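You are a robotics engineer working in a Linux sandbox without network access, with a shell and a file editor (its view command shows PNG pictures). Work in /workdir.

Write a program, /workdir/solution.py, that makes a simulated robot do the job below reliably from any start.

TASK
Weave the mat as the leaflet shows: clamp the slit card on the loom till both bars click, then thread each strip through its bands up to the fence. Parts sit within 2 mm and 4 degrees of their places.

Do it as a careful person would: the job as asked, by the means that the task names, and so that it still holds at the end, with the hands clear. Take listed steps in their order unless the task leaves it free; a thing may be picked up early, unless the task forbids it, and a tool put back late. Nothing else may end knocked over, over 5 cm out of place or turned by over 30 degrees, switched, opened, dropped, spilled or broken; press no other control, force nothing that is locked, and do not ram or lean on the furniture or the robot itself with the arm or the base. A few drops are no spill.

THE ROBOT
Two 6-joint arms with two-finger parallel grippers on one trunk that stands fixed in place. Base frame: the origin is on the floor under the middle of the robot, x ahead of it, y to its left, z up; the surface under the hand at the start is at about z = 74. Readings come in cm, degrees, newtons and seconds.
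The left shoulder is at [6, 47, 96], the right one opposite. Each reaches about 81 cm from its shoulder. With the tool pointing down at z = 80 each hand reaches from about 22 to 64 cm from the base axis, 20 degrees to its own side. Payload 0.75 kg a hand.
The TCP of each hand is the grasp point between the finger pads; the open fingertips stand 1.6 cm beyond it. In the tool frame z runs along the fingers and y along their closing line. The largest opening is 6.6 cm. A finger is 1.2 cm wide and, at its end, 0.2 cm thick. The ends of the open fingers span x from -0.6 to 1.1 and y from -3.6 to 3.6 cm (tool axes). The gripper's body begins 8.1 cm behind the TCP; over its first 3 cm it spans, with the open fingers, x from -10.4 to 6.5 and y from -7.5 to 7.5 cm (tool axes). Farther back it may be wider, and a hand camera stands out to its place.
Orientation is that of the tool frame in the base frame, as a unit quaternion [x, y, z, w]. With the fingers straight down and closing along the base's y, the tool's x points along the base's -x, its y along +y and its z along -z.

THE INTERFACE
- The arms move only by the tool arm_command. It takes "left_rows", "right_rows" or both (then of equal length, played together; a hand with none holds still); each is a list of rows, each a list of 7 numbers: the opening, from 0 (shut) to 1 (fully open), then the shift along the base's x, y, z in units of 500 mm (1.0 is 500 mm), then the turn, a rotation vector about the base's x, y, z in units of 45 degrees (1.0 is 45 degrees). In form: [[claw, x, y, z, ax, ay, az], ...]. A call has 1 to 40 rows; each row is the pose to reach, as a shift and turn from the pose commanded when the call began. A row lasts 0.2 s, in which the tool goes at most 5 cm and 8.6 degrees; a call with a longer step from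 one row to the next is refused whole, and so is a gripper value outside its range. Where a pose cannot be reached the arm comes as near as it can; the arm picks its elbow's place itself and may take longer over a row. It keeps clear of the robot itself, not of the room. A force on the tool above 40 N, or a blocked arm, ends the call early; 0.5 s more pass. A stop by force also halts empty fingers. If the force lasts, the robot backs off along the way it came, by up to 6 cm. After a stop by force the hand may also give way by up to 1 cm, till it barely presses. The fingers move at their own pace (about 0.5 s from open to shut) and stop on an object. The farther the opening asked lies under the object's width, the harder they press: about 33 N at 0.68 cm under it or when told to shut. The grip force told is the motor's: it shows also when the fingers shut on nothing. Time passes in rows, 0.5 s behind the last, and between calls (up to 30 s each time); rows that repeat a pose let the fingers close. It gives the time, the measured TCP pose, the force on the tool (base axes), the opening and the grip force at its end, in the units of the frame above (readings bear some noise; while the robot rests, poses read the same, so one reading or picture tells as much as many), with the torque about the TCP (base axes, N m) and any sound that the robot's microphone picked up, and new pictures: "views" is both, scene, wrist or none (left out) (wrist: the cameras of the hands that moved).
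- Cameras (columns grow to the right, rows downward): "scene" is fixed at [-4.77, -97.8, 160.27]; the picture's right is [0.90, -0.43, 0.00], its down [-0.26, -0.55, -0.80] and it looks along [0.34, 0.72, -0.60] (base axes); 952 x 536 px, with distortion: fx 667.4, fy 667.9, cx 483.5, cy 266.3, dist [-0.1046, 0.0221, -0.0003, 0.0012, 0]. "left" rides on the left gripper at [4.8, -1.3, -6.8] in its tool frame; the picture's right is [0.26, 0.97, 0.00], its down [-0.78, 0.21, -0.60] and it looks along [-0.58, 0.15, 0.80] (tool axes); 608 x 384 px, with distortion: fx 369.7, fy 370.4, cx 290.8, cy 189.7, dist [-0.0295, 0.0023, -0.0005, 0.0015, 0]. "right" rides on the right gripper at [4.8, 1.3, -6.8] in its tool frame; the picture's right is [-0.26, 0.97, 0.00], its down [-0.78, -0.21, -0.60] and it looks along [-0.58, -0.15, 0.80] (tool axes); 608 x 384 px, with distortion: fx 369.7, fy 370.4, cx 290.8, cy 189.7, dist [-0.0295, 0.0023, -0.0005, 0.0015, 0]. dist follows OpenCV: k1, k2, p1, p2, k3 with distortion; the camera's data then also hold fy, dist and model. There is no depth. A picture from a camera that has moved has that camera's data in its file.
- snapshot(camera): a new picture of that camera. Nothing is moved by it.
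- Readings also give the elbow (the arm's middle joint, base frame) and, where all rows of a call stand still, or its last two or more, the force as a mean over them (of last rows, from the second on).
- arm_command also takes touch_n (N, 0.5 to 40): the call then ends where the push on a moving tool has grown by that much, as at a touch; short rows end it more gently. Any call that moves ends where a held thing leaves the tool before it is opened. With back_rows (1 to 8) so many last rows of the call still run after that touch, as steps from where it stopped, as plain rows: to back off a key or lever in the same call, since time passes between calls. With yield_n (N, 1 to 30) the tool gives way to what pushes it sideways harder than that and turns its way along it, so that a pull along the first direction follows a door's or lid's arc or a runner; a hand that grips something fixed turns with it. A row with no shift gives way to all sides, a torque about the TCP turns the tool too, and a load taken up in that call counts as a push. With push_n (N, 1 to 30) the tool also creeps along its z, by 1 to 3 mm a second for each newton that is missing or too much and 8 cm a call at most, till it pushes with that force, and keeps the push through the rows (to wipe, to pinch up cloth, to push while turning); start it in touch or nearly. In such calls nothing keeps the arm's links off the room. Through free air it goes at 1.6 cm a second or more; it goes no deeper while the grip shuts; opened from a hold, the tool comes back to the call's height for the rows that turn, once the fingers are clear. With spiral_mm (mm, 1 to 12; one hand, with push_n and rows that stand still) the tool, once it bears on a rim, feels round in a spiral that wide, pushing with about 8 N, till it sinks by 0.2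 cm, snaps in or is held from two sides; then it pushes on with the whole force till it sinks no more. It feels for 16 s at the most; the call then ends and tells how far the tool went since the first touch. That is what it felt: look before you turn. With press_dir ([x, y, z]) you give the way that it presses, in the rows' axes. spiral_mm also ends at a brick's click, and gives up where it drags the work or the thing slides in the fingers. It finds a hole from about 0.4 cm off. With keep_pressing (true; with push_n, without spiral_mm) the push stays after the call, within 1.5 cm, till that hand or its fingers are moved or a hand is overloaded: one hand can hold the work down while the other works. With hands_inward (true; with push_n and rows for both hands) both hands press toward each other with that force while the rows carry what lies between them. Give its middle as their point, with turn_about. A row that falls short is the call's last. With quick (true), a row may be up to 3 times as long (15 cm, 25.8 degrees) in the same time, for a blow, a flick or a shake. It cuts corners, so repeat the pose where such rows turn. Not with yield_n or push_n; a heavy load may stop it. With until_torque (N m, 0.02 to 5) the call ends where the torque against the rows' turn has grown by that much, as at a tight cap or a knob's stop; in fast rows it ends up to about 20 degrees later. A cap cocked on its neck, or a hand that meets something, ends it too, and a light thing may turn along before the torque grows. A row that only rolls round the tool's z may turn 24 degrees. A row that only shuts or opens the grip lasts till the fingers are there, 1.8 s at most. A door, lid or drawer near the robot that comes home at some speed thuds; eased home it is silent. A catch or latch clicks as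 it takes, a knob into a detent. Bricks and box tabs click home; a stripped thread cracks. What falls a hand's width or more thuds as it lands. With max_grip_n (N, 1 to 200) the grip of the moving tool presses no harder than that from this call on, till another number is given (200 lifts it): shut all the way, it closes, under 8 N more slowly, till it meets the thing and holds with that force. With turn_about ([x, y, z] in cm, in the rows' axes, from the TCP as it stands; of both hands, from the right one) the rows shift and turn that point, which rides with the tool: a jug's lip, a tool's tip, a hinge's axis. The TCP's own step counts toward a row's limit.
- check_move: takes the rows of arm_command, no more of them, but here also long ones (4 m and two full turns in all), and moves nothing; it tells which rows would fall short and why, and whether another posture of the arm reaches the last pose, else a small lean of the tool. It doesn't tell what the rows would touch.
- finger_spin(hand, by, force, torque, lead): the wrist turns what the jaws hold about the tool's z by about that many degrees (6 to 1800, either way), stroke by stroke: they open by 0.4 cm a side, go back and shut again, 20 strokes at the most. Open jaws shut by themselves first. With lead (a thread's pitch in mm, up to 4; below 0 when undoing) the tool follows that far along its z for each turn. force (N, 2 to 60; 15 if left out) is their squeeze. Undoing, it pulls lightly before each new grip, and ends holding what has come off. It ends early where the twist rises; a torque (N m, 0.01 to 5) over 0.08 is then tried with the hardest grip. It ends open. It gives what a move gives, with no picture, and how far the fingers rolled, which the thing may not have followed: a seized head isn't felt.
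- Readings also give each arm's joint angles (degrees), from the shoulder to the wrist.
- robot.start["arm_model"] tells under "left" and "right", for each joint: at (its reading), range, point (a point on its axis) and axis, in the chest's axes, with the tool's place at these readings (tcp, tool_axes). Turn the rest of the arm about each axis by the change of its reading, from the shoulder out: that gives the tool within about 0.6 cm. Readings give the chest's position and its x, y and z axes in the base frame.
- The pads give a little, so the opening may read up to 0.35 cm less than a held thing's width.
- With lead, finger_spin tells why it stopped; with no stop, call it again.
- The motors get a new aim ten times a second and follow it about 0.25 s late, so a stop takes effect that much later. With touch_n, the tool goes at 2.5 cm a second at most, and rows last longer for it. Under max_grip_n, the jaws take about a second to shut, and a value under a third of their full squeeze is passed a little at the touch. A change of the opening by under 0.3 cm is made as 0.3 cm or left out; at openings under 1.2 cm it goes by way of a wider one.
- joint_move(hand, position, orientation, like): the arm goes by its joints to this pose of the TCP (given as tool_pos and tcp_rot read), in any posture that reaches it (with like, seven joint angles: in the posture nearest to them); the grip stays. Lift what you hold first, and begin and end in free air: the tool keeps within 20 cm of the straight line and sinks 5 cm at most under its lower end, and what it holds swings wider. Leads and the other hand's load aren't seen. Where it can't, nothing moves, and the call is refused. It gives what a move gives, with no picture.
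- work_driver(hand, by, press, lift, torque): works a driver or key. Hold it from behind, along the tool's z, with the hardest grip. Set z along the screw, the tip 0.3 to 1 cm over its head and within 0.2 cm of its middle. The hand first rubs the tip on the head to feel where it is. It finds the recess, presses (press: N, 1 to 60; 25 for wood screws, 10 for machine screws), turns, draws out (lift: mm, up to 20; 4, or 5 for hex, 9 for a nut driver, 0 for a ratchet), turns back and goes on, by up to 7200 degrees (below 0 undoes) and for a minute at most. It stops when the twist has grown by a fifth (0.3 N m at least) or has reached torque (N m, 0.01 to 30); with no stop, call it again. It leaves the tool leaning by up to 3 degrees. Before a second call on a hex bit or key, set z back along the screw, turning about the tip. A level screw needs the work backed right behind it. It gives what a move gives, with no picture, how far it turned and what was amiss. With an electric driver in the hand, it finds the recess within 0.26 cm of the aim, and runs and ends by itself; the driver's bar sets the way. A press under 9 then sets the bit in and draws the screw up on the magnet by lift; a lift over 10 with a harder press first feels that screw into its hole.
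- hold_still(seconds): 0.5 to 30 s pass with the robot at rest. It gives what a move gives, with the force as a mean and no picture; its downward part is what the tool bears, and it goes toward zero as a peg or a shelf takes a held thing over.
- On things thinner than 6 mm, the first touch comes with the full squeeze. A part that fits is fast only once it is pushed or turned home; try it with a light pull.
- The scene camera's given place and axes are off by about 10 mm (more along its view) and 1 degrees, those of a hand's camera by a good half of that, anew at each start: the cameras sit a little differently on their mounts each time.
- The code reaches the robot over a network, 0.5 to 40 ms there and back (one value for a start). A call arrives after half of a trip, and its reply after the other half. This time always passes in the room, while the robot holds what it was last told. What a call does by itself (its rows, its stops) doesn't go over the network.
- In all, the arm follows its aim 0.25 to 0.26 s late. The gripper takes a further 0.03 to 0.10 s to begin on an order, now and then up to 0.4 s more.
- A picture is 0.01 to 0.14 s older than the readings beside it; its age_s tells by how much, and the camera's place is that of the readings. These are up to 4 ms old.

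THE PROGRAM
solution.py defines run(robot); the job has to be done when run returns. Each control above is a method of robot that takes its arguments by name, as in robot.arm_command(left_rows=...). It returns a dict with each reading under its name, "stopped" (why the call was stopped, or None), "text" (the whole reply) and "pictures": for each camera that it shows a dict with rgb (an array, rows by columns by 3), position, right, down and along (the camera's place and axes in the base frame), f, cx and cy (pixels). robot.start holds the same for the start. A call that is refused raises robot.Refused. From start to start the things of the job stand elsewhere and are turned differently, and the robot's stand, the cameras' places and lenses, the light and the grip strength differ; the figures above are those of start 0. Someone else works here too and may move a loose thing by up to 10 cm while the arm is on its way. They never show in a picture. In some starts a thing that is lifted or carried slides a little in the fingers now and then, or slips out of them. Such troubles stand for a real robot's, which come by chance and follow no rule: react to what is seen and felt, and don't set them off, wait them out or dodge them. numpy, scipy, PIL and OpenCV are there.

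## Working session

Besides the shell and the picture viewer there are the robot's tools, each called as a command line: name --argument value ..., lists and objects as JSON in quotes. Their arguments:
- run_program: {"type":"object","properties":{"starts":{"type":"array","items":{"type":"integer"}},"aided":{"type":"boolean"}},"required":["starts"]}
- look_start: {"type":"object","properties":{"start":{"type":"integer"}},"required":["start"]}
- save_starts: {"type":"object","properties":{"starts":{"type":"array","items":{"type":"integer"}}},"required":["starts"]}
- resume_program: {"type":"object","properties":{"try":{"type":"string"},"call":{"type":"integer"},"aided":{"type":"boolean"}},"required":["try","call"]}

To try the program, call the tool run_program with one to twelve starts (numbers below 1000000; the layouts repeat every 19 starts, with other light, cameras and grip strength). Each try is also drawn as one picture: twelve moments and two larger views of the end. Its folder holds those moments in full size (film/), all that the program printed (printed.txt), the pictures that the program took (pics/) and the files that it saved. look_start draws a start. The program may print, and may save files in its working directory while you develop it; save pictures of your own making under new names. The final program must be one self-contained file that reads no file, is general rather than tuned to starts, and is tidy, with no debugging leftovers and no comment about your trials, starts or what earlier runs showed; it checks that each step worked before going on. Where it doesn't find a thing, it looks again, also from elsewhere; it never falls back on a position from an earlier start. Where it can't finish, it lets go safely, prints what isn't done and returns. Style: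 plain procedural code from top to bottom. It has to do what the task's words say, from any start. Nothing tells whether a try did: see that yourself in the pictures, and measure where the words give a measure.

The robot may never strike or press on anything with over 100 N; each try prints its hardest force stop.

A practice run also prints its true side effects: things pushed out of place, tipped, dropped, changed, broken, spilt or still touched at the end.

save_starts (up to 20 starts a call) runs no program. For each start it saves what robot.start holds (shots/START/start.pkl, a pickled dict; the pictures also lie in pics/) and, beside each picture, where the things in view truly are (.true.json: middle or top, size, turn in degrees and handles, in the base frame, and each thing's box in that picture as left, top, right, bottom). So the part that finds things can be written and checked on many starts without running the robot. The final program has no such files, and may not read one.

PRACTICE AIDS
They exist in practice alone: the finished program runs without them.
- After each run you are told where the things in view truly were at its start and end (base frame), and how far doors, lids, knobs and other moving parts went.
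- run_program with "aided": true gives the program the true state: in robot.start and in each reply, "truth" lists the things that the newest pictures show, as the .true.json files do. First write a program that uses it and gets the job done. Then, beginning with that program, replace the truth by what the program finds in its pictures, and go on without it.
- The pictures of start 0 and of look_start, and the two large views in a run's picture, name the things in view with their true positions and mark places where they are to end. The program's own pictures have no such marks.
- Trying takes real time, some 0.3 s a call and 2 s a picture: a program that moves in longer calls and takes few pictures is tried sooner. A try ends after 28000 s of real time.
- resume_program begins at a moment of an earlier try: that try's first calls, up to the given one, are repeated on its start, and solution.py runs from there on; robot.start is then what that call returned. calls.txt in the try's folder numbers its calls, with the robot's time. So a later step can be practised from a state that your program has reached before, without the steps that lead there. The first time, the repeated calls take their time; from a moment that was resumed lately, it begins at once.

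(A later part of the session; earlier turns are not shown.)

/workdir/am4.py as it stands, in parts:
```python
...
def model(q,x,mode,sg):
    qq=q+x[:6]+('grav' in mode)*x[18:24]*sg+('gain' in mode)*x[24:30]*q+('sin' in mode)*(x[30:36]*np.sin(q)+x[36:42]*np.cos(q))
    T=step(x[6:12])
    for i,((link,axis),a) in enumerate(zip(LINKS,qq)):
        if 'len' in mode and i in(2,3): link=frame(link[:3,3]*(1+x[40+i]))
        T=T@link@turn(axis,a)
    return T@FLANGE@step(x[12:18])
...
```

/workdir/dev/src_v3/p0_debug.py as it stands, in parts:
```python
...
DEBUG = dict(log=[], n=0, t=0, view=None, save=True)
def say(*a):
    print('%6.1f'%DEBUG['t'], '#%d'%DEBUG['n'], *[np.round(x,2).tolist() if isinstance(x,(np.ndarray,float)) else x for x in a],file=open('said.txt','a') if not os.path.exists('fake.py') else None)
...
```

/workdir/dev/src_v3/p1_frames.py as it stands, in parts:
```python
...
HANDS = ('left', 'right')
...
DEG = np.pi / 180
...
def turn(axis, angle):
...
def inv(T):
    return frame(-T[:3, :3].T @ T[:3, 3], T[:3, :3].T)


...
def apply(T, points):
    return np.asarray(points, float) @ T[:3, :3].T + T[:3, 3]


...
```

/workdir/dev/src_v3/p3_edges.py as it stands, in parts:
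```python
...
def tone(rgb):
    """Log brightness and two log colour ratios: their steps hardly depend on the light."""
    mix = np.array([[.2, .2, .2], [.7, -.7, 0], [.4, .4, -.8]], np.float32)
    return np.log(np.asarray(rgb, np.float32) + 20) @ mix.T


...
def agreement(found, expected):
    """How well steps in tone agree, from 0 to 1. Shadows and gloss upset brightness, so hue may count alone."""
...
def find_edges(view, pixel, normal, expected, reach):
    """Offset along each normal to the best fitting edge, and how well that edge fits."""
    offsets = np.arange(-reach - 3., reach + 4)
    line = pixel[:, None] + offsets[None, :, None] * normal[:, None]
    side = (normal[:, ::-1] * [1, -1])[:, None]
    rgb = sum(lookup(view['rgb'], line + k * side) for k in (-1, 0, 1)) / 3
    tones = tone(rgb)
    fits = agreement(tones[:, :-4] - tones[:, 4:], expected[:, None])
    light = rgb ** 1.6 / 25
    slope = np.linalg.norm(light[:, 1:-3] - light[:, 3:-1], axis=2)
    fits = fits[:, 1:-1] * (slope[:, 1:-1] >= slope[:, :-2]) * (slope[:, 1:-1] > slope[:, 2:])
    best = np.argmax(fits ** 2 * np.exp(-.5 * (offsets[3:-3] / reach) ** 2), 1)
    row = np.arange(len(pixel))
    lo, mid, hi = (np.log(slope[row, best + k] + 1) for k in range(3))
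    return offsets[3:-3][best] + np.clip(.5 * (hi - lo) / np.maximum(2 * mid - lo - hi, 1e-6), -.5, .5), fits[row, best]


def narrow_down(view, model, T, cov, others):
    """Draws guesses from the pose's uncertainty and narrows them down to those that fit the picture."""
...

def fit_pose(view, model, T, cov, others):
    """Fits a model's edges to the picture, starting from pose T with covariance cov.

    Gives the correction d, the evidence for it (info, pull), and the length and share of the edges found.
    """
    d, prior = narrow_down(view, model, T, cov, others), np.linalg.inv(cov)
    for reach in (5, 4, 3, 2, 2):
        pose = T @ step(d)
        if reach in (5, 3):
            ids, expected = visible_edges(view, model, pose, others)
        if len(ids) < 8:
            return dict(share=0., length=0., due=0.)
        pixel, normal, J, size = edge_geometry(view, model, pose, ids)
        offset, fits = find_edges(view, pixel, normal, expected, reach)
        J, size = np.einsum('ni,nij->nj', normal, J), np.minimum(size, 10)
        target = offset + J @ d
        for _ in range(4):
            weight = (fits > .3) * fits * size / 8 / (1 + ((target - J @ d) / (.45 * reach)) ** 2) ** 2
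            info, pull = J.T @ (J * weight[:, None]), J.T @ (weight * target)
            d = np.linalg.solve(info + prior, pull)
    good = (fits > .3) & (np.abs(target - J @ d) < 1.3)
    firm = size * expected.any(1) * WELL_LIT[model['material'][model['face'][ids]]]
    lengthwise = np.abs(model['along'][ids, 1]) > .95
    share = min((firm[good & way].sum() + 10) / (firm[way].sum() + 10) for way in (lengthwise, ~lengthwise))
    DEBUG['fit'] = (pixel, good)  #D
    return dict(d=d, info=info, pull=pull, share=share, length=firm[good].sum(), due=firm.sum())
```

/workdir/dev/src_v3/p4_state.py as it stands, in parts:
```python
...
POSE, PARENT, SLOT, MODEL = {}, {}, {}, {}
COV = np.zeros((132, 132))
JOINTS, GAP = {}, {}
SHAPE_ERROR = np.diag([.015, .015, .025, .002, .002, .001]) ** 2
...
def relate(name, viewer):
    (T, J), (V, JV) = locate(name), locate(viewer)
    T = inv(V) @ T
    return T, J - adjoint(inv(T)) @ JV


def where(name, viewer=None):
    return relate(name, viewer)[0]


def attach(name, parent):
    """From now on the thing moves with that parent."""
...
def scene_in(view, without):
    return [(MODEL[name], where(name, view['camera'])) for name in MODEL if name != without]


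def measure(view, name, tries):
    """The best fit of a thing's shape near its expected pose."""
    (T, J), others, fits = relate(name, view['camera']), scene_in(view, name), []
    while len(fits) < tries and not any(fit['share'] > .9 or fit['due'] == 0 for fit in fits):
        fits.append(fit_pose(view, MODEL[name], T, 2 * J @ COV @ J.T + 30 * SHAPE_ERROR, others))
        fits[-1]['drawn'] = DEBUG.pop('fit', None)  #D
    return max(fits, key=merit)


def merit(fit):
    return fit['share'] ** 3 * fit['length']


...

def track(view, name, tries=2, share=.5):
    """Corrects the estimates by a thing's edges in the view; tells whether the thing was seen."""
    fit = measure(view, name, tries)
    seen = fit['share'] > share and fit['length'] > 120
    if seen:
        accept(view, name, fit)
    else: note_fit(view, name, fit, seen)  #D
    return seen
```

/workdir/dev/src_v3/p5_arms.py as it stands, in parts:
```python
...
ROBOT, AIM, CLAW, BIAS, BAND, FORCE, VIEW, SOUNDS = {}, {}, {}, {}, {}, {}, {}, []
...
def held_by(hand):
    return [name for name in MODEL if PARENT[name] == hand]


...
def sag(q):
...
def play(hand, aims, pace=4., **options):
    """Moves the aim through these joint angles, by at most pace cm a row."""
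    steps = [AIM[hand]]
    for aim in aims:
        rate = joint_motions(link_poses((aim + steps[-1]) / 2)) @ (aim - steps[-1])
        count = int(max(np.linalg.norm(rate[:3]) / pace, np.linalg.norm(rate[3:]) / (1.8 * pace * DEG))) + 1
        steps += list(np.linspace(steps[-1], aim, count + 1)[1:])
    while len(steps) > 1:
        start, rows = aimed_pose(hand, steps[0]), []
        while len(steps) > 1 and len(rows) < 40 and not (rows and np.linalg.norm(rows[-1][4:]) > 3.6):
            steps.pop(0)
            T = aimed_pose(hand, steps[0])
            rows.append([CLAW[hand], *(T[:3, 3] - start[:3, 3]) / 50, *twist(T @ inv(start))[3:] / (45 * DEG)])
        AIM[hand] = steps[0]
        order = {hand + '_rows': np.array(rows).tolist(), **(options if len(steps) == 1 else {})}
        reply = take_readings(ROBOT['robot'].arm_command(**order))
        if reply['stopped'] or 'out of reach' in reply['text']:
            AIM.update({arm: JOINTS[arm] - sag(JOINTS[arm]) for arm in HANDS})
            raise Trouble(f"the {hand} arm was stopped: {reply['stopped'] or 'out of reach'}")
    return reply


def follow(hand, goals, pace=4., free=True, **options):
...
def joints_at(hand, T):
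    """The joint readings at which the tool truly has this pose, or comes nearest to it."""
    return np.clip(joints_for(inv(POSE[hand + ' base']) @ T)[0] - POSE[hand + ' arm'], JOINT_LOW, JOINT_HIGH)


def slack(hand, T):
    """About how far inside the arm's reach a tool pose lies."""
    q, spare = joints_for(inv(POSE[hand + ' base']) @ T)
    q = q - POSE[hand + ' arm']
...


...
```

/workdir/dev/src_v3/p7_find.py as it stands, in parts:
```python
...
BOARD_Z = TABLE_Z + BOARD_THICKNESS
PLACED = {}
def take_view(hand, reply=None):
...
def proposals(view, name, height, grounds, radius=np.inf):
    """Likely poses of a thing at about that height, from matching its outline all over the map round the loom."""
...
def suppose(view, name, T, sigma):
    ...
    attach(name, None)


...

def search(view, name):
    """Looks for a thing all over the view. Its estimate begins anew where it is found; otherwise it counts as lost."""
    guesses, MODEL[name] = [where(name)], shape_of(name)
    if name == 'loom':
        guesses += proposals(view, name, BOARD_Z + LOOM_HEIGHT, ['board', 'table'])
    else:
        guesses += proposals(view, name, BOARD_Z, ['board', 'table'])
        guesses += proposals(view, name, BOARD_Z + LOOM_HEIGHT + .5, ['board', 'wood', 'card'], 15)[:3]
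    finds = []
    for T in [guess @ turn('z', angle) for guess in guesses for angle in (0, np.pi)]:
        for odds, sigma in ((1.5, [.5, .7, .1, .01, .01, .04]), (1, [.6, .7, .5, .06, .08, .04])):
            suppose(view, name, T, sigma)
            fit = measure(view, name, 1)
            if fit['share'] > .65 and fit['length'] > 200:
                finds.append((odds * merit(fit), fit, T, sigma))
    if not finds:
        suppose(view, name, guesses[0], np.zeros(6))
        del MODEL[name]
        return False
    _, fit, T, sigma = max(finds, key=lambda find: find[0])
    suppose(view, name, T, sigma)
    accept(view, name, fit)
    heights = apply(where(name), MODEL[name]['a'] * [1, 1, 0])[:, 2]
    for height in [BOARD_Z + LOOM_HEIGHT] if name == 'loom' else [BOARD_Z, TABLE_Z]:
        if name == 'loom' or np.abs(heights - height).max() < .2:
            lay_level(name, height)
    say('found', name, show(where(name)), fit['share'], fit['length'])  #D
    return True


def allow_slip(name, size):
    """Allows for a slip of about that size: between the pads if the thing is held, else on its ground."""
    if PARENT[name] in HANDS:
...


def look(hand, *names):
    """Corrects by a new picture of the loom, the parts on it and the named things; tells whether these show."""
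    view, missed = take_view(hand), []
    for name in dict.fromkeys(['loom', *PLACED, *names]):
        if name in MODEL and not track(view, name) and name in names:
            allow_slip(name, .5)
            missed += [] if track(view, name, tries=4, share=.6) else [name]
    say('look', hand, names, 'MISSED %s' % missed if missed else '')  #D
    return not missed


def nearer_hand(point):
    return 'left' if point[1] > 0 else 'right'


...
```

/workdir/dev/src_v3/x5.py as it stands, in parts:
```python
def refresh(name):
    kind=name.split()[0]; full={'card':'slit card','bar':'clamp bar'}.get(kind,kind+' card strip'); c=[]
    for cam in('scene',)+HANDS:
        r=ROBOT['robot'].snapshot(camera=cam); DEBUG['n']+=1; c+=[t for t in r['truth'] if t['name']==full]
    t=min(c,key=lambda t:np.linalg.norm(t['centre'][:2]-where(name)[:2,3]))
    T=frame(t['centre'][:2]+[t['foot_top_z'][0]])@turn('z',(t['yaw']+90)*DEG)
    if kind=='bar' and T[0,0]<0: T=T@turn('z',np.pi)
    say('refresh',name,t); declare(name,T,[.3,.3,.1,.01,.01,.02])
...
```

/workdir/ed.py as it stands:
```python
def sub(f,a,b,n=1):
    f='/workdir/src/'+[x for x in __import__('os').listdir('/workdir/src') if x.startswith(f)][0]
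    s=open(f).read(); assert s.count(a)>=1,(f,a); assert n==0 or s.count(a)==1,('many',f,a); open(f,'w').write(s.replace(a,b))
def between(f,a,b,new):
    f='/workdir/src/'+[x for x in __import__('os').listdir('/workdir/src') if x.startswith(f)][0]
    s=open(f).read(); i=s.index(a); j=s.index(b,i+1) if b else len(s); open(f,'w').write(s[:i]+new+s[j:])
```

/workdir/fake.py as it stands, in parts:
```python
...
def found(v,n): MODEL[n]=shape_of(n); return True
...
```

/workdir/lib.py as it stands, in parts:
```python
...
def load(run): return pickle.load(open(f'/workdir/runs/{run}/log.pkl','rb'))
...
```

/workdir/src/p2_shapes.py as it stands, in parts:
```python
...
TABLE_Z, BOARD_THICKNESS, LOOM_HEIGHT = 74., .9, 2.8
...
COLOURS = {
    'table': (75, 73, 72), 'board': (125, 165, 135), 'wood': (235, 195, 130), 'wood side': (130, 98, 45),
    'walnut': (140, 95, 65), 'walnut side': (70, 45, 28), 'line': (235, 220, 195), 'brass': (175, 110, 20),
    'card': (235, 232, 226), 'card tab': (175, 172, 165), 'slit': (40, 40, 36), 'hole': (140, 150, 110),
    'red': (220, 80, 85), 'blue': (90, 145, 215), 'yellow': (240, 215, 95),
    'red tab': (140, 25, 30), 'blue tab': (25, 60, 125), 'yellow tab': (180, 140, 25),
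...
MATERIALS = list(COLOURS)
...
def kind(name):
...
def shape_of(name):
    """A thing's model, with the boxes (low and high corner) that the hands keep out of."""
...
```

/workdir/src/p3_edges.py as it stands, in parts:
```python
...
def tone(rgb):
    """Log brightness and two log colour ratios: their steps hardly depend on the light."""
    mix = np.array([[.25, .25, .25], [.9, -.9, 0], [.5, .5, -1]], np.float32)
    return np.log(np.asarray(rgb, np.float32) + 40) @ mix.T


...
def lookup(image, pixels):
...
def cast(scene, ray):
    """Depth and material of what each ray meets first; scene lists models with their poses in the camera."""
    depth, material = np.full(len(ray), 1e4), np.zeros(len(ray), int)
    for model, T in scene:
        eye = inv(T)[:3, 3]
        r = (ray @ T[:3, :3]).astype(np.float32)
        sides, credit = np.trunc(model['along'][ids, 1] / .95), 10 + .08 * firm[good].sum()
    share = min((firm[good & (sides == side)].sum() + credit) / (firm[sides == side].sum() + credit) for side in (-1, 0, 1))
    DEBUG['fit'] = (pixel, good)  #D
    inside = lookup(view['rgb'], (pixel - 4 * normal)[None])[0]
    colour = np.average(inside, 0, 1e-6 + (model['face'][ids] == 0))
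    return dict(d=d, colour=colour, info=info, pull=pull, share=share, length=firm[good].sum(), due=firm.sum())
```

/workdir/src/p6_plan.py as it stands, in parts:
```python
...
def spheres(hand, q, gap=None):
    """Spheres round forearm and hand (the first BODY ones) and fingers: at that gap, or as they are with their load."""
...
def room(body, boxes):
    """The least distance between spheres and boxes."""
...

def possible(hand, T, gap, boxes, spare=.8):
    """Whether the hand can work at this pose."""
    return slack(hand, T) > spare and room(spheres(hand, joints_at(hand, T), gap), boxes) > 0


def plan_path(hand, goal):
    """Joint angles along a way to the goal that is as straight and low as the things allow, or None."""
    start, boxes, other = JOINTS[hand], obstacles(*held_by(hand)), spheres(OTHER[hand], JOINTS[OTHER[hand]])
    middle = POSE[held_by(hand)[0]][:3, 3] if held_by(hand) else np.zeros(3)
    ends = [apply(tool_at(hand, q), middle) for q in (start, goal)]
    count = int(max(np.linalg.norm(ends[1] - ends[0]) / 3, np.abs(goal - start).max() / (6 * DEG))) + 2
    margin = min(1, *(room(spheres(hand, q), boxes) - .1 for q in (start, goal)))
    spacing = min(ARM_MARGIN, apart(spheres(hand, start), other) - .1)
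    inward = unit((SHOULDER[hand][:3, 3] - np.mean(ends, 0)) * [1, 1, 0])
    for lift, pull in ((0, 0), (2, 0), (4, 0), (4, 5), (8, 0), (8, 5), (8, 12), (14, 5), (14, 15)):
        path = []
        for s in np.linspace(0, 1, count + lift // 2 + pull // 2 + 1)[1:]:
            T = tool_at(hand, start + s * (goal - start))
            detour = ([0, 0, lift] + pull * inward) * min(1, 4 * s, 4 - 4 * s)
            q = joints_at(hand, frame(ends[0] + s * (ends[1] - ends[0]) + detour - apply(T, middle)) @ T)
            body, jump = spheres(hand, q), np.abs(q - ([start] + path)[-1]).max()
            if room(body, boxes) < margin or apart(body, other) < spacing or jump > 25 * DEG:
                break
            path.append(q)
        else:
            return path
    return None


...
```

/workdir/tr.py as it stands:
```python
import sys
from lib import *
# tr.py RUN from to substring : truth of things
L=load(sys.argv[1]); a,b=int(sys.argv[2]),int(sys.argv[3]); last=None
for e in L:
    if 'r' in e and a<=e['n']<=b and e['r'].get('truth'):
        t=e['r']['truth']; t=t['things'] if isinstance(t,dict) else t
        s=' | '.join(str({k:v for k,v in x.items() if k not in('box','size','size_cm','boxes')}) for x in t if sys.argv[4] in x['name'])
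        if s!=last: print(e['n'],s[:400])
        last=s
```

```bash
cd /workdir; export OPENBLAS_NUM_THREADS=1; cp dev/src_v3/p3_edges.py src/; sed -i "s/s=open(f).read(); i=s.index(a);/s=open(f).read(); assert s.count(a)==1,('many',a); i=s.index(a);/" ed.py; python3 - <<'E'
from ed import *
sub('p3',"""    fits = agreement(tones[:, :-4] - tones[:, 4:], expected[:, None])
""","""    steps = tones[:, :-4] - tones[:, 4:]
    fits = np.maximum(agreement(steps, expected[:, None]), .6 * agreement(steps, np.zeros(3)))
""")
sub('p3',"""    good = (fits > .3) & (np.abs(target - J @ d) < 1.3)
""","""    good = (fits > .3) & (np.abs(target - J @ d) < np.maximum(1.3, .06 * np.linalg.norm(J[:, :3], axis=1)))
""")
sub('p3',"""    return dict(d=d, info""","""    inside = lookup(view['rgb'], (pixel - 4 * normal)[None])[0]
    colour = np.average(inside, 0, 1e-6 + (model['face'][ids] == 0))
    return dict(d=d, colour=colour, info""")
between('p3',"    lengthwise = ","    DEBUG['fit']","""    sides, credit = np.trunc(model['along'][ids, 1] / .95), 10 + .08 * firm[good].sum()
    share = min((firm[good & (sides == side)].sum() + credit) / (firm[sides == side].sum() + credit) for side in (-1, 0, 1))
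""")
sub('p3',"""[[.2, .2, .2], [.7, -.7, 0], [.4, .4, -.8]]""","""[[.25, .25, .25], [.9, -.9, 0], [.5, .5, -1]]""")
sub('p3',"np.float32) + 20)","np.float32) + 40)")
sub('p3',"fits > .3","fits > .25",0)
E
which git && (cd src; git init -q; git add -A; git -c user.name=x -c user.email=x@x commit -qm v4)
(python3 t3.py a 011_start8 011_start4 & python3 t3.py b 011_start7 011_start17; wait);  python3 t3b.py | grep -v hue
```

```text
loom 0 184 [0.4  0.53 0.61 0.72 0.8  0.86 0.93 0.96 0.98 1.   1.  ]
loom 1 179 [0.05 0.07 0.08 0.1  0.14 0.24 0.38 0.52 0.84 0.89 0.96]
card 0 176 [0.66 0.68 0.78 0.83 0.9  0.95 0.98 0.99 1.   1.   1.  ]
card 1 174 [0.02 0.03 0.05 0.07 0.14 0.32 0.52 0.69 0.73 0.75 0.98]
bar 0 160 [0.05 0.28 0.77 0.86 0.92 0.98 1.   1.   1.   1.   1.  ]
bar 1 146 [0.04 0.05 0.07 0.1  0.19 0.3  0.39 0.51 0.64 0.97 1.  ]
red 0 123 [0.11 0.73 0.8  0.82 0.91 0.94 0.98 1.   1.   1.   1.  ]
red 1 105 [0.04 0.06 0.09 0.13 0.23 0.35 0.48 0.66 0.79 0.88 1.  ]
blue 0 84 [0.55 0.6  0.73 0.8  0.86 0.93 0.97 1.   1.   1.   1.  ]
blue 1 72 [0.07 0.1  0.11 0.14 0.26 0.35 0.55 0.75 0.81 0.92 1.  ]
yellow 0 40 [0.5  0.63 0.77 0.79 0.83 0.9  0.98 1.   1.   1.   1.  ]
yellow 1 37 [0.03 0.11 0.17 0.22 0.31 0.4  0.57 0.82 0.91 1.   1.  ]
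[('8', 94, 'loom', 0.58, 1493), ('8', 122, 'blue 1', 0.0, 0), ('8', 140, 'loom', 0.46, 890), ('4', 66, 'loom', 0.53, 150), ('4', 70, 'loom', 0.4, 813), ('4', 134, 'loom', 0.54, 216), ('7', 64, 'red 1', 0.11, 474), ('7', 86, 'bar 1', 0.1, 211), ('7', 118, 'loom', 0.54, 729), ('7', 132, 'loom', 0.54, 1268), ('17', 34, 'bar 1', 0.16, 309), ('17', 36, 'bar 1', 0.24, 329), ('17', 94, 'loom', 0.52, 834), ('17', 96, 'loom', 0.52, 754), ('17', 134, 'blue 1', 0.55, 153), ('17', 136, 'bar 2', 0.05, 264), ('17', 150, 'bar 2', 0.51, 357), ('17', 156, 'blue 1', 0.56, 112), ('17', 160, 'yellow 2', 0.5, 254), ('17', 164, 'bar 1', 0.49, 373)]
[('8', 20, 'card', 0.69, 518, 3.3), ('8', 24, 'loom', 0.64, 1031, -1.6), ('8', 26, 'loom', 0.84, 1398, -3.9), ('8', 32, 'loom', 0.86, 1179, 1.1), ('8', 34, 'loom', 0.95, 1136, -1.8), ('8', 36, 'loom', 0.91, 1961, 3.0), ('8', 38, 'card', 0.66, 830, 3.4), ('8', 42, 'loom', 0.78, 1536, 1.8), ('8', 44, 'loom', 0.68, 1278, 2.9), ('8', 108, 'blue 1', 0.79, 254, -1.2), ('8', 118, 'blue 2', 0.65, 276, -2.6), ('8', 122, 'blue 2', 0.69, 421, 3.3), ('8', 138, 'yellow 2', 0.75, 410, 4.0), ('8', 142, 'yellow 2', 1.0, 561, -1.6), ('8', 148, 'yellow 2', 1.0, 811, -3.1), ('4', 12, 'loom', 0.62, 1436, -1.9), ('4', 26, 'card', 0.73, 2013, -3.4), ('4', 48, 'bar 1', 0.97, 204, -1.3), ('4', 54, 'bar 1', 0.96, 231, -3.8), ('4', 62, 'loom', 0.96, 1425, -1.0), ('7', 20, 'card', 0.64, 960, 3.4), ('7', 24, 'loom', 0.88, 1147, -1.6), ('7', 24, 'card', 0.65, 2624, -3.3), ('7', 30, 'loom', 0.86, 1523, 1.2), ('7', 44, 'loom', 0.84, 497, -1.0), ('7', 52, 'bar 1', 0.85, 88, 3.3), ('7', 70, 'red 1', 0.66, 583, -1.9), ('7', 72, 'red 1', 0.64, 273, -2.7), ('7', 74, 'red 1', 0.68, 271, -3.0), ('7', 84, 'red 2', 0.77, 381, 1.3), ('7', 94, 'blue 1', 0.62, 291, -1.8), ('7', 104, 'blue 2',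 0.72, 253, -3.9), ('17', 22, 'card', 0.66, 2692, 3.2), ('17', 26, 'card', 0.63, 2428, 3.6), ('17', 28, 'loom', 0.84, 1153, 1.8), ('17', 44, 'bar 1', 1.0, 189, 1.5), ('17', 54, 'loom', 0.92, 1608, 1.2), ('17', 66, 'bar 1', 1.0, 386, -1.7), ('17', 70, 'bar 1', 0.66, 118, 2.7), ('17', 74, 'bar 1', 0.95, 164, -3.6), ('17', 82, 'bar 1', 0.87, 261, -2.8), ('17', 102, 'red 1', 1.0, 140, -2.9), ('17', 128, 'loom', 0.6, 1101, -2.5), ('17', 144, 'yellow 1', 0.87, 448, 1.9), ('17', 152, 'yellow 2', 0.6, 678, -2.1), ('17', 158, 'yellow 2', 0.66, 430, 1.9)]which: no git in (/usr/local/sbin:/usr/local/bin:/usr/sbin:/usr/bin:/sbin:/bin)
```

```bash
cd /workdir; export OPENBLAS_NUM_THREADS=1; cp -r src dev/src_v4; grep -h "TEXT" runs/011_*/said.txt | cut -d' ' -f3- | sed 's/#[0-9]* //' | sort | uniq -c | sort -rn | head; grep -B14 -A12 "not in the fingers" runs/011_start7/said.txt | cut -c1-170; grep -h "left the\|leaves\|slip" runs/00*/said.txt runs/010*/said.txt runs/0*/printed.txt | cut -c1-200 | head
```

```text
      6 TEXT heard: snap
 449.0 #215 press 5 [-0.03, 0.03, -0.07] [2.1, -2.0, 7.2]
 450.0 #216 press 10 [-0.01, 0.01, -0.09] [2.7, -3.9, 11.8]
 450.9 #217 press 15 [-0.01, 0.03, -0.09] [-0.7, 1.5, 13.8]
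 451.9 #218 press 20 [-0.01, 0.05, -0.09] [-1.2, 0.2, 17.5]
 452.8 #219 press 25 [-0.04, 0.06, -0.1] [-3.8, 4.0, 20.2]
 453.8 #220 TEXT heard: snap
 453.8 #220 press 30 [-0.03, 0.04, -0.19] [-3.1, 4.1, 21.2]
 459.9 #225 JOB red 1 strip in lane 1
 466.2 #227 found red 1 [46.08, -17.39, 74.99, -0.94, 0.71, 2.75] 1.0 694.45
 466.2 #227 pick red 1 right 0.1 [0.35, -8.12, 2.15, 0.0, 180.0, 0.0] 0.0
 472.8 #229 look right ('red 1',) 
 477.0 #232 settle right 2 [-0.15, -0.01, -0.1]
 478.3 #233 settle right 1 [0.01, 0.06, 0.01]
 481.6 #236 look right ('red 1',) MISSED ['red 1']
 481.6 #236 TROUBLE the red 1 is not in the fingers
 503.9 #247 look left ('loom',) MISSED ['loom']
 510.2 #249 found loom [45.1, 3.85, 77.7, -0.06, 0.03, 0.0] 0.92 1715.62
 521.5 #251 found red 1 [51.78, -16.8, 74.9, 0.0, 0.0, 1.37] 1.0 387.32
 533.5 #254 found red 1 [51.79, -16.69, 75.04, -0.4, 4.63, 0.99] 0.94 687.16
 533.5 #254 pick red 1 right 0.1 [0.35, -8.12, 2.15, 0.0, 180.0, 0.0] 0.0
 537.9 #256 look right ('red 1',) 
 541.3 #258 settle right 1 [0.09, -0.09, 0.07]
 543.4 #260 settle right 2 [-0.06, 0.07, -0.06]
 546.7 #263 look right ('red 1',) 
 546.7 #263 in hand [-0.01, 0.02, 0.05, 0.05, -1.7, 0.04] 0.02
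 549.0 #265 look right ('red 1',) 
 552.8 #267 look left ('loom', 'red 1') 
 236.4 #172 TEXT stopped in row 6 (left hand): the held thing left the tool; the commanded pose is now the measured one
 236.4 #172 TROUBLE the left arm was stopped: stopped in row 6 (left hand): the held thing left the tool; the commanded pose is now the measured one
 242.5 #185 TEXT stopped in row 2 (left hand): the held thing left the tool; the commanded pose is now the measured one
 242.5 #185 TROUBLE the left arm was stopped: stopped in row 2 (left hand): the held thing left the tool; the commanded pose is now the measured one
 152.5 #114 TEXT stopped in row 6 (left hand): the held thing left the tool; the commanded pose is now the measured one
 152.5 #114 TROUBLE the left arm was stopped: stopped in row 6 (left hand): the held thing left the tool; the commanded pose is now the measured one
  89.5 #45 TEXT stopped in row 6 (right hand): the held thing left the tool; the commanded pose is now the measured one
<run_path>.Trouble: the right arm was stopped: stopped in row 6 (right hand): the held thing left the tool; the commanded pose is now the measured one
```

```bash
cd /workdir; export OPENBLAS_NUM_THREADS=1; python3 tr.py 011_start7 226 248 red | sed "s/'name': //g; s/'foot_top_z'//g; s/'centre'//g" | cut -c1-200;  python3 fits.py 011_start7 | sed -n 63,70p | cut -c1-200; grep -H -B6 -A3 "TEXT.*held thing left" runs/00*/said.txt runs/010*/said.txt | cut -c6-150 | head -40
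```

```text
226 {'red card strip', : [46.4, -17.6, 75.9], 'yaw': -88.0, 'tilt': 0, : [74.9, 76.9]} | {'red card strip', : [36.8, -17.6, 75.9], 'yaw': -88.0, 'tilt': 0, : [74.9, 76.9]}
231 {'red card strip', : [52.2, -16.9, 75.9], 'yaw': -89.0, 'tilt': 0, : [74.9, 76.9]} | {'red card strip', : [36.8, -17.6, 75.9], 'yaw': -88.0, 'tilt': 0, : [74.9, 76.9]}
62 #227 right camera red1:1.00/694
63 #229 right camera red1:1.00/433
64 #236 right camera red1:0.13/170! red1:0.39/180!
65 #247 left camera loom:0.47/451! loom:0.44/412! card:0.92/1887 bar2:0.95/221 bar1:1.00/199
66 #249 left camera loom:0.92/1715
67 #251 right camera red1:1.00/387
68 #254 right camera red1:0.94/687
69 #256 right camera red1:0.99/534
008_start1/said.txt- 232.1 #169 TEXT stops so far: 1, the hardest at 40 N
008_start1/said.txt- 232.1 #169 settle left 6 [0.02, -0.34, 0.95]
008_start1/said.txt- 232.1 #170 look left ['loom', 'card', 'yellow 1', 'bar 1']
008_start1/said.txt- 234.0 #171 TEXT stops so far: 1, the hardest at 40 N
008_start1/said.txt- 234.0 #171 gap 1.48 [-0.89, 0.18, -0.41, 1.27, -1.52, 0.14]
008_start1/said.txt- 236.4 #172 TEXT stops so far: 1, the hardest at 40 N
008_start1/said.txt: 236.4 #172 TEXT stopped in row 6 (left hand): the held thing left the tool; the commanded pose is now the measured one
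008_start1/said.txt- 236.4 #172 TROUBLE the left arm was stopped: stopped in row 6 (left hand): the held thing left the tool; the commanded pose 
008_start1/said.txt- 237.9 #173 TEXT stops so far: 1, the hardest at 40 N
008_start1/said.txt- 239.0 #174 TEXT stops so far: 1, the hardest at 40 N

008_start7/said.txt- 239.3 #182 TEXT stops so far: 1, the hardest at 40 N
008_start7/said.txt- 239.3 #182 settle left 6 [0.19, -0.37, 0.97]
008_start7/said.txt- 239.3 #183 look left ['loom', 'card', 'yellow 1', 'bar 1']
008_start7/said.txt- 241.1 #184 TEXT stops so far: 1, the hardest at 40 N
008_start7/said.txt- 241.1 #184 gap 1.46 [-0.62, 0.07, -0.78, 0.12, -0.79, 0.61]
008_start7/said.txt- 242.5 #185 TEXT stops so far: 1, the hardest at 40 N
008_start7/said.txt: 242.5 #185 TEXT stopped in row 2 (left hand): the held thing left the tool; the commanded pose is now the measured one
008_start7/said.txt- 242.5 #185 TROUBLE the left arm was stopped: stopped in row 2 (left hand): the held thing left the tool; the commanded pose 
008_start7/said.txt- 244.1 #186 TEXT stops so far: 1, the hardest at 40 N
008_start7/said.txt- 246.1 #187 TEXT stops so far: 1, the hardest at 40 N

010_start10/said.txt- 136.6 #103 grip bar 1 ([0, 3.5, np.float64(0.3)], -90, 25, 0)
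010_start10/said.txt- 140.3 #104 look left ['loom', 'card', 'bar 1', 'bar 2']
010_start10/said.txt- 142.6 #105 settle left 1 [0.1, -0.08, 0.13]
010_start10/said.txt- 148.5 #111 settle left 6 [-0.04, 0.04, 0.05]
010_start10/said.txt- 148.5 #112 look left ['bar 1']
010_start10/said.txt- 150.2 #113 gap 1.49 [-0.2, -0.05, -0.4, -0.02, 0.0, 0.4]
010_start10/said.txt: 152.5 #114 TEXT stopped in row 6 (left hand): the held thing left the tool; the commanded pose is now the measured one
010_start10/said.txt- 152.5 #114 TROUBLE the left arm was stopped: stopped in row 6 (left hand): the held thing left the tool; the commanded pose
010_start10/said.txt- 156.9 #120 refresh bar 1 {'name': 'clamp bar', 'centre': [61.3, 15.5, 75.6], 'size': [13.2, 1.6, 1.4], 'yaw': -95.0, 'tilt'
010_start10/said.txt- 158.8 #121 look left ['loom', 'card', 'bar 1']
```

```bash
cd /workdir; export OPENBLAS_NUM_THREADS=1; cat > tr2.py <<'E'
# tr2.py RUN : changes of truth for strips that are on the loom (y only), and loom
import sys,pickle,numpy as np
L=pickle.load(open(f'runs/{sys.argv[1]}/log.pkl','rb')); hist={}
for e in L:
    if 'r' in e and e['r'].get('truth'):
        t=e['r']['truth']; t=t['things'] if isinstance(t,dict) else t
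        for x in t:
            if 'loom' in x['name'] and 'centre' in x: K=np.array(x['centre']); key='loom'
        for x in t:
            if 'centre' not in x: continue
            c=np.array(x['centre'])
            if 'loom' in x['name']: key='loom'
            elif 'strip' in x['name'] and abs(c[1]-K[1]-.5)<.9 and c[2]<79.3: key='lane%d'%round((c[0]-K[0])/2.4+2.5)
            else: continue
            v=(x['centre'][0],x['centre'][1],x['yaw'])
            h=hist.setdefault(key,[])
            if not h or h[-1][1]!=v: h.append((e['n'],v))
for k,h in hist.items(): print(k,' '.join('#%d:%s,%s,%d'%(n,*v) for n,v in h))
E
python3 tr2.py 011_start17; grep "HOME\|pushed" runs/011_start17/said.txt;  python3 tr2.py 011_start7; grep "HOME\|pushed" runs/011_start7/said.txt
```

```text
loom #0:40.5,-6.9,-90
lane0 #395:34.5,-6.5,-90 #396:34.5,-6.4,-90 #408:34.6,-6.3,-90 #503:34.5,-6.3,-90 #672:34.6,-6.3,-90 #680:34.5,-6.4,-90
lane3 #448:41.7,-6.6,-90 #449:41.7,-6.5,-90 #454:41.7,-6.6,-90 #455:41.6,-6.6,-90 #456:41.7,-6.6,-90 #457:41.8,-6.6,-90 #468:41.8,-6.3,-90 #503:41.7,-6.3,-90 #669:41.8,-6.3,-90 #670:41.7,-6.3,-90 #672:41.8,-6.3,-90 #680:41.7,-6.5,-90
lane1 #510:36.8,-6.6,-90 #511:36.9,-6.6,-90 #522:36.9,-6.3,-90 #669:37.0,-6.3,-90 #670:36.9,-6.3,-90 #672:37.0,-6.3,-90 #680:37.0,-6.5,-90
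lane4 #563:44.1,-6.7,-90 #564:44.1,-6.6,-90 #566:44.1,-6.5,-90 #579:44.1,-6.3,-90 #669:44.2,-6.3,-90 #670:44.1,-6.3,-90 #672:44.2,-6.3,-90 #680:44.2,-6.6,-90 #704:44.1,-6.6,-90
lane2 #623:39.2,-6.6,-90 #624:39.3,-6.5,-90 #629:39.2,-6.6,-90 #639:39.2,-6.3,-90 #668:39.3,-6.3,-90 #670:39.2,-6.3,-90 #671:39.3,-6.3,-89 #672:39.4,-6.3,-89 #674:39.3,-6.3,-89 #675:39.4,-6.3,-89 #680:39.3,-6.5,-90
lane5 #704:46.4,-6.7,-90 #705:46.5,-6.6,-90 #717:46.5,-6.3,-90
 900.6 #408 pushed [0.04, -0.44, -0.15]
 922.4 #416 HOME red 1 [0.06, -0.0, -0.03, 0.21, 0.1, -0.03]
1003.9 #468 pushed [0.08, -0.41, -0.24]
1020.4 #476 HOME red 2 [0.07, -0.02, -0.02, -0.02, -0.0, -0.01]
1099.8 #522 pushed [0.07, -0.43, -0.24]
1117.2 #530 HOME blue 1 [0.02, -0.03, -0.03, -0.01, 0.11, 0.03]
1196.3 #579 pushed [0.1, -0.43, -0.16]
1215.2 #587 HOME blue 2 [0.03, -0.01, -0.04, 0.04, 0.21, -0.03]
1303.8 #639 pushed [0.04, -0.46, -0.19]
1323.1 #647 HOME yellow 1 [-0.06, -0.03, -0.03, -0.01, -0.09, 0.02]
1435.8 #717 pushed [0.34, -0.37, -0.14]
1455.9 #725 HOME yellow 2 [0.02, 0.04, -0.04, 0.05, -0.18, 0.01]
loom #0:45.5,3.1,-90
lane0 #299:39.6,3.3,-90 #300:39.6,3.4,-90 #301:39.6,3.5,-90 #303:39.6,3.4,-90 #304:39.7,3.6,-90 #305:39.5,3.4,-91 #315:39.6,3.7,-90 #361:39.5,3.7,-90 #362:39.5,3.6,-90 #363:39.6,3.7,-90
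lane3 #357:46.7,3.5,-90 #358:46.8,3.6,-90 #360:46.6,3.4,-90 #361:46.6,3.5,-90 #363:46.7,3.5,-90 #372:46.6,3.7,-90 #411:46.7,3.7,-90 #591:46.8,3.7,-90
lane1 #413:41.9,3.4,-90 #414:41.9,3.5,-90 #417:42.0,3.5,-90 #432:42.0,3.7,-90
lane4 #480:49.1,3.5,-90 #481:49.1,3.6,-90 #493:49.1,3.7,-90 #592:49.2,3.7,-90
lane2 #546:44.2,3.5,-90 #547:44.2,3.6,-90 #549:44.3,3.6,-90 #557:44.3,3.7,-90
lane5 #599:51.7,3.4,-90 #600:51.6,3.5,-90 #603:51.6,3.4,-90 #606:51.5,3.4,-90 #609:51.6,3.4,-90 #617:51.5,3.7,-90
 626.1 #315 pushed [0.18, -0.48, -0.24]
 648.9 #323 HOME red 1 [0.05, -0.12, -0.05, 0.21, 0.01, 0.07]
 727.1 #372 pushed [0.17, -0.47, -0.21]
 745.6 #380 HOME red 2 [-0.06, -0.08, -0.06, 0.22, 0.09, 0.08]
 837.2 #432 pushed [0.23, -0.43, -0.24]
 855.2 #440 HOME blue 1 [0.08, -0.06, -0.03, -0.0, 0.07, 0.1]
 948.4 #493 pushed [0.18, -0.42, -0.09]
 968.4 #501 HOME blue 2 [-0.02, -0.07, -0.03, 0.02, -0.16, 0.0]
1075.8 #557 pushed [0.18, -0.41, -0.24]
1094.8 #565 HOME yellow 1 [-0.06, 0.03, -0.04, -0.1, -0.11, 0.08]
1182.0 #617 pushed [0.31, -0.4, -0.02]
1207.5 #627 HOME yellow 2 [-0.01, -0.05, -0.03, -0.04, -0.24, 0.1]
```

```bash
cd /workdir; awk '/JOB yellow 2/{p=1} p' runs/011_start17/said.txt | cut -c8-140 | sed -n 8,70p;  python3 tr.py 011_start17 660 705 "slit" | cut -c1-150
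```

```text
#659 in hand [0.07, 0.0, 0.03, 0.02, -0.12, -0.03] 0.03
#661 look right ('yellow 2',) MISSED ['yellow 2']
#663 look left ('loom', 'yellow 2') 
#664 settle right 1 [-0.03, 0.04, 0.09, -0.03, 0.04, 0.11]
#665 -8.0 [-0.04, -8.16, -0.19, -0.06, -24.56, -0.12]
#666 -6.94 [0.06, -6.94, -0.15, 0.02, -23.34, -0.17]
#667 -5.87 [0.09, -6.13, -0.15, 0.01, -22.53, -0.17]
#668 -4.81 [0.15, -5.17, -0.15, 0.03, -21.57, -0.16]
#669 -3.75 [0.05, -3.96, -0.1, -0.0, -20.36, -0.07]
#670 -2.68 [0.08, -2.77, -0.08, 0.01, -19.17, -0.06]
#671 -1.62 [0.1, -1.83, 0.0, -0.01, -18.23, 0.0]
#672 -0.56 [0.32, -1.13, -0.07, 0.21, -17.53, -0.02]
#673 0.51 [0.25, 0.22, -0.07, 0.1, -16.18, -0.0]
#674 1.57 [0.16, 1.27, 0.01, 0.04, -15.12, -0.01]
#675 2.63 [0.27, 2.25, 0.04, 0.17, -14.15, -0.01]
#676 3.7 [0.2, 3.55, 0.07, 0.14, -12.85, 0.03]
#677 4.76 [0.26, 4.55, 0.08, 0.15, -11.85, 0.02]
#678 5.82 [0.31, 5.59, 0.05, 0.22, -10.81, 0.03]
#679 6.89 [0.49, 5.88, -0.14, 0.26, -10.52, 0.01]
#682 look right ('yellow 2',) 
#684 look left ('loom', 'yellow 2') MISSED ['loom']
#686 look left ('loom', 'yellow 2') 
#688 settle right 2 [-0.03, -0.05, 0.03, -0.03, -0.05, -0.01]
#689 -8.0 [-0.0, -8.02, -0.12, 0.04, -24.42, -0.08]
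#690 -6.94 [-0.11, -6.92, -0.06, -0.04, -23.32, -0.07]
#691 -5.87 [-0.13, -5.97, 0.03, -0.07, -22.37, 0.0]
#692 -4.81 [-0.11, -4.83, -0.02, -0.08, -21.23, -0.06]
#693 -3.75 [-0.06, -3.71, -0.06, -0.04, -20.11, -0.1]
#694 -2.68 [-0.12, -2.8, 0.02, -0.13, -19.2, -0.04]
#695 -1.62 [-0.08, -1.61, -0.05, -0.07, -18.01, -0.09]
#696 -0.56 [-0.13, -0.54, 0.04, -0.12, -16.94, 0.01]
#697 0.51 [-0.04, 0.51, 0.0, -0.05, -15.89, -0.03]
#698 1.57 [-0.1, 1.55, -0.03, -0.1, -14.85, -0.05]
#699 2.63 [-0.11, 2.45, -0.03, -0.15, -13.95, -0.05]
#700 3.7 [-0.03, 3.54, -0.0, -0.05, -12.86, -0.01]
#701 4.76 [-0.02, 4.67, 0.03, -0.05, -11.73, 0.04]
#702 5.82 [0.01, 5.82, 0.03, -0.04, -10.58, 0.01]
#703 6.89 [-0.1, 6.82, 0.06, -0.16, -9.58, 0.04]
#704 7.95 [-0.01, 7.92, 0.03, -0.12, -8.48, -0.0]
#706 look left ('loom', 'yellow 2') 
#706 bands [1, 1, 1, 1, 1, 1, 1] [0.79, 0.91, 0.91, 0.91]
#706 centre [0.01, -0.23, 0.01, 0.09, -0.24, -0.37]
#710 look left ('yellow 2',) 
#710 released [-0.02, -0.27, 0.03, -0.22, -2.59, -0.18]
#710 push 0.0 30.0
#713 look right () 
#716 settle right 3 [-0.1, 0.01, 0.01]
#717 pushed [0.34, -0.37, -0.14]
#720 make way right
#723 look left ('loom', 'yellow 2') 
#725 look left ('loom', 'yellow 2') 
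#725 HOME yellow 2 [0.02, 0.04, -0.04, 0.05, -0.18, 0.01]
660 {'name': 'slit card', 'centre': [40.4, -6.3, 78.7], 'yaw': -90.0, 'tilt': 0, 'foot_top_z': [77.7, 79.7]}
667 {'name': 'slit card', 'centre': [40.5, -6.3, 78.7], 'yaw': -90.0, 'tilt': 0, 'foot_top_z': [77.7, 79.7]}
670 {'name': 'slit card', 'centre': [40.4, -6.3, 78.7], 'yaw': -90.0, 'tilt': 0, 'foot_top_z': [77.7, 79.7]}
671 {'name': 'slit card', 'centre': [40.5, -6.3, 78.7], 'yaw': -90.0, 'tilt': 0, 'foot_top_z': [77.7, 79.7]}
672 {'name': 'slit card', 'centre': [40.6, -6.3, 78.7], 'yaw': -90.0, 'tilt': 0, 'foot_top_z': [77.7, 79.7]}
674 {'name': 'slit card', 'centre': [40.5, -6.3, 78.7], 'yaw': -90.0, 'tilt': 0, 'foot_top_z': [77.7, 79.7]}
675 {'name': 'slit card', 'centre': [40.6, -6.3, 78.7], 'yaw': -90.0, 'tilt': 0, 'foot_top_z': [77.7, 79.7]}
680 {'name': 'slit card', 'centre': [40.5, -6.4, 78.7], 'yaw': -90.0, 'tilt': 0, 'foot_top_z': [77.7, 79.7]}
```

```bash
cd /workdir; export OPENBLAS_NUM_THREADS=1; python3 - <<'E'
from ed import *
# --- vision
sub('p3','''def fit_pose(view, model, T, cov, others):
    """Fits a model's edges to the picture, starting from pose T with covariance cov.

    Gives the correction d, the evidence for it (info, pull), and the length and share of the edges found.
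    """
    d, prior = narrow_down(view, model, T, cov, others), np.linalg.inv(cov)
''','''def fit_pose(view, model, T, cov, others, d):
    """Fits a model's edges to the picture near pose T with covariance cov, beginning with the correction d.

    Gives the correction, the evidence for it (info, pull), the length and share of the edges found, and the colour.
    """
    prior = np.linalg.inv(cov)
''')
between('p4',"    (T, J), others, fits = relate","    return max(fits","""    T, J = relate(name, view['camera'])
    case, fits = (view, MODEL[name], T, 2 * J @ COV @ J.T + 30 * SHAPE_ERROR, scene_in(view, name)), []
    while len(fits) <= tries and not any(fit['share'] > .9 or fit['due'] == 0 for fit in fits):
        fits.append(fit_pose(*case, narrow_down(*case) if fits else np.zeros(6)))
        fits[-1]['drawn'] = DEBUG.pop('fit', None)  #D
""")
sub('p4',"tries=2, share=.5","tries=2, share=.62")
sub('p4',"fit['length'] > 120","fit['length'] > 80")
between('p7',"def search(view, name):","    if not finds:",'''def hue(rgb):
    return np.arctan2((rgb[0] + rgb[1]) / 2 - rgb[2], rgb[0] - rgb[1])


def plausible(name, fit):
    """Whether a fit shows enough of the thing, in its colour, and is not just its twin."""
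    if fit['share'] < .7 or fit['length'] < 200:
        return False
    colour, middle = COLOURS[MATERIALS[MODEL[name]['material'][0]]], apply(where(name), fit['d'][:3])
    twins = [where(other)[:3, 3] for other in MODEL if other != name and kind(other) == kind(name)]
    return ((name == 'card' or abs(hue(fit['colour']) - hue(colour)) < 16 * DEG)
            and all(np.linalg.norm((middle - twin) * [1, 1, .5]) > 1.5 for twin in twins))


def search(view, name):
    """Looks for a thing all over the view. Its estimate begins anew where it is found; otherwise it counts as lost."""
    guesses, MODEL[name] = [where(name)], shape_of(name)
    if name == 'loom':
        guesses += proposals(view, name, BOARD_Z + LOOM_HEIGHT, ['board', 'table'])
    else:
        guesses += proposals(view, name, BOARD_Z, ['board', 'table'])
        guesses += proposals(view, name, BOARD_Z + LOOM_HEIGHT + .5, ['board', 'wood', 'card'], 15)[:3]
        guesses += proposals(view, name, BOARD_Z + LOOM_HEIGHT / 2, ['board', 'wood', 'card'], 24)[:2]
    finds, roll = [], .3 if kind(name) == 'bar' else .12
    level, sloping, leaning = [.5, .7, .1, .01, .01, .04], [.6, .7, .5, .06, .06, .04], [.8, 1, 1, .17, roll, .06]
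    for odds, sigma, tries in ((1.5, level, 1), (1.1, sloping, 2), (1, leaning, 4)):
        for T in [guess @ turn('z', angle) for guess in guesses for angle in (0, np.pi)]:
            suppose(view, name, T, sigma)
            fit = measure(view, name, tries)
            if plausible(name, fit):
                finds.append((odds * merit(fit), fit, T, sigma))
        if name == 'loom' or any(fit['share'] > .9 for _, fit, _, _ in finds):
            break
''')
between('p7',"    view, missed = take_view(hand), []","def nearer_hand",'''    view, seen = take_view(hand), set()
    for name in [name for name in dict.fromkeys(['loom', *PLACED, *names]) if name in MODEL]:
        shows = track(view, name)
        if name in names and not shows:
            allow_slip(name, .5)
            shows = track(view, name, tries=4, share=.72)
        if shows:
            seen |= {name, 'loom'} if name == 'card' and name in PLACED else {name}
    say('look', hand, names, 'MISSED %s' % (set(names) - seen) if set(names) - seen else '')  #D
    return seen >= set(names)


''')
# --- arms
sub('p5',"""            AIM.update({arm: JOINTS[arm] - sag(JOINTS[arm]) for arm in HANDS})
""","""            AIM.update({arm: JOINTS[arm] - sag(JOINTS[arm]) for arm in HANDS})
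            for name in held_by('left') + held_by('right') if 'left the tool' in reply['text'] else ():
                attach(name, None)
                del MODEL[name]
""")
between('p6',"def possible(","def plan_path",'''def strain(hand, T, gap, boxes, spare=.8):
    """The cost of working at this pose: none well inside the reach, infinite where the hand can't be."""
    reach = slack(hand, T)
    if reach < spare or room(spheres(hand, joints_at(hand, T), gap), boxes) < 0:
        return np.inf
    return .7 * max(0, 2.5 - reach) ** 2


def possible(hand, poses, gap, boxes, spare=.8):
    return all(strain(hand, T, gap, boxes, spare) < np.inf for T in poses)


''')
E
cp -r src dev/src_v5
```

```text
(no output)
```

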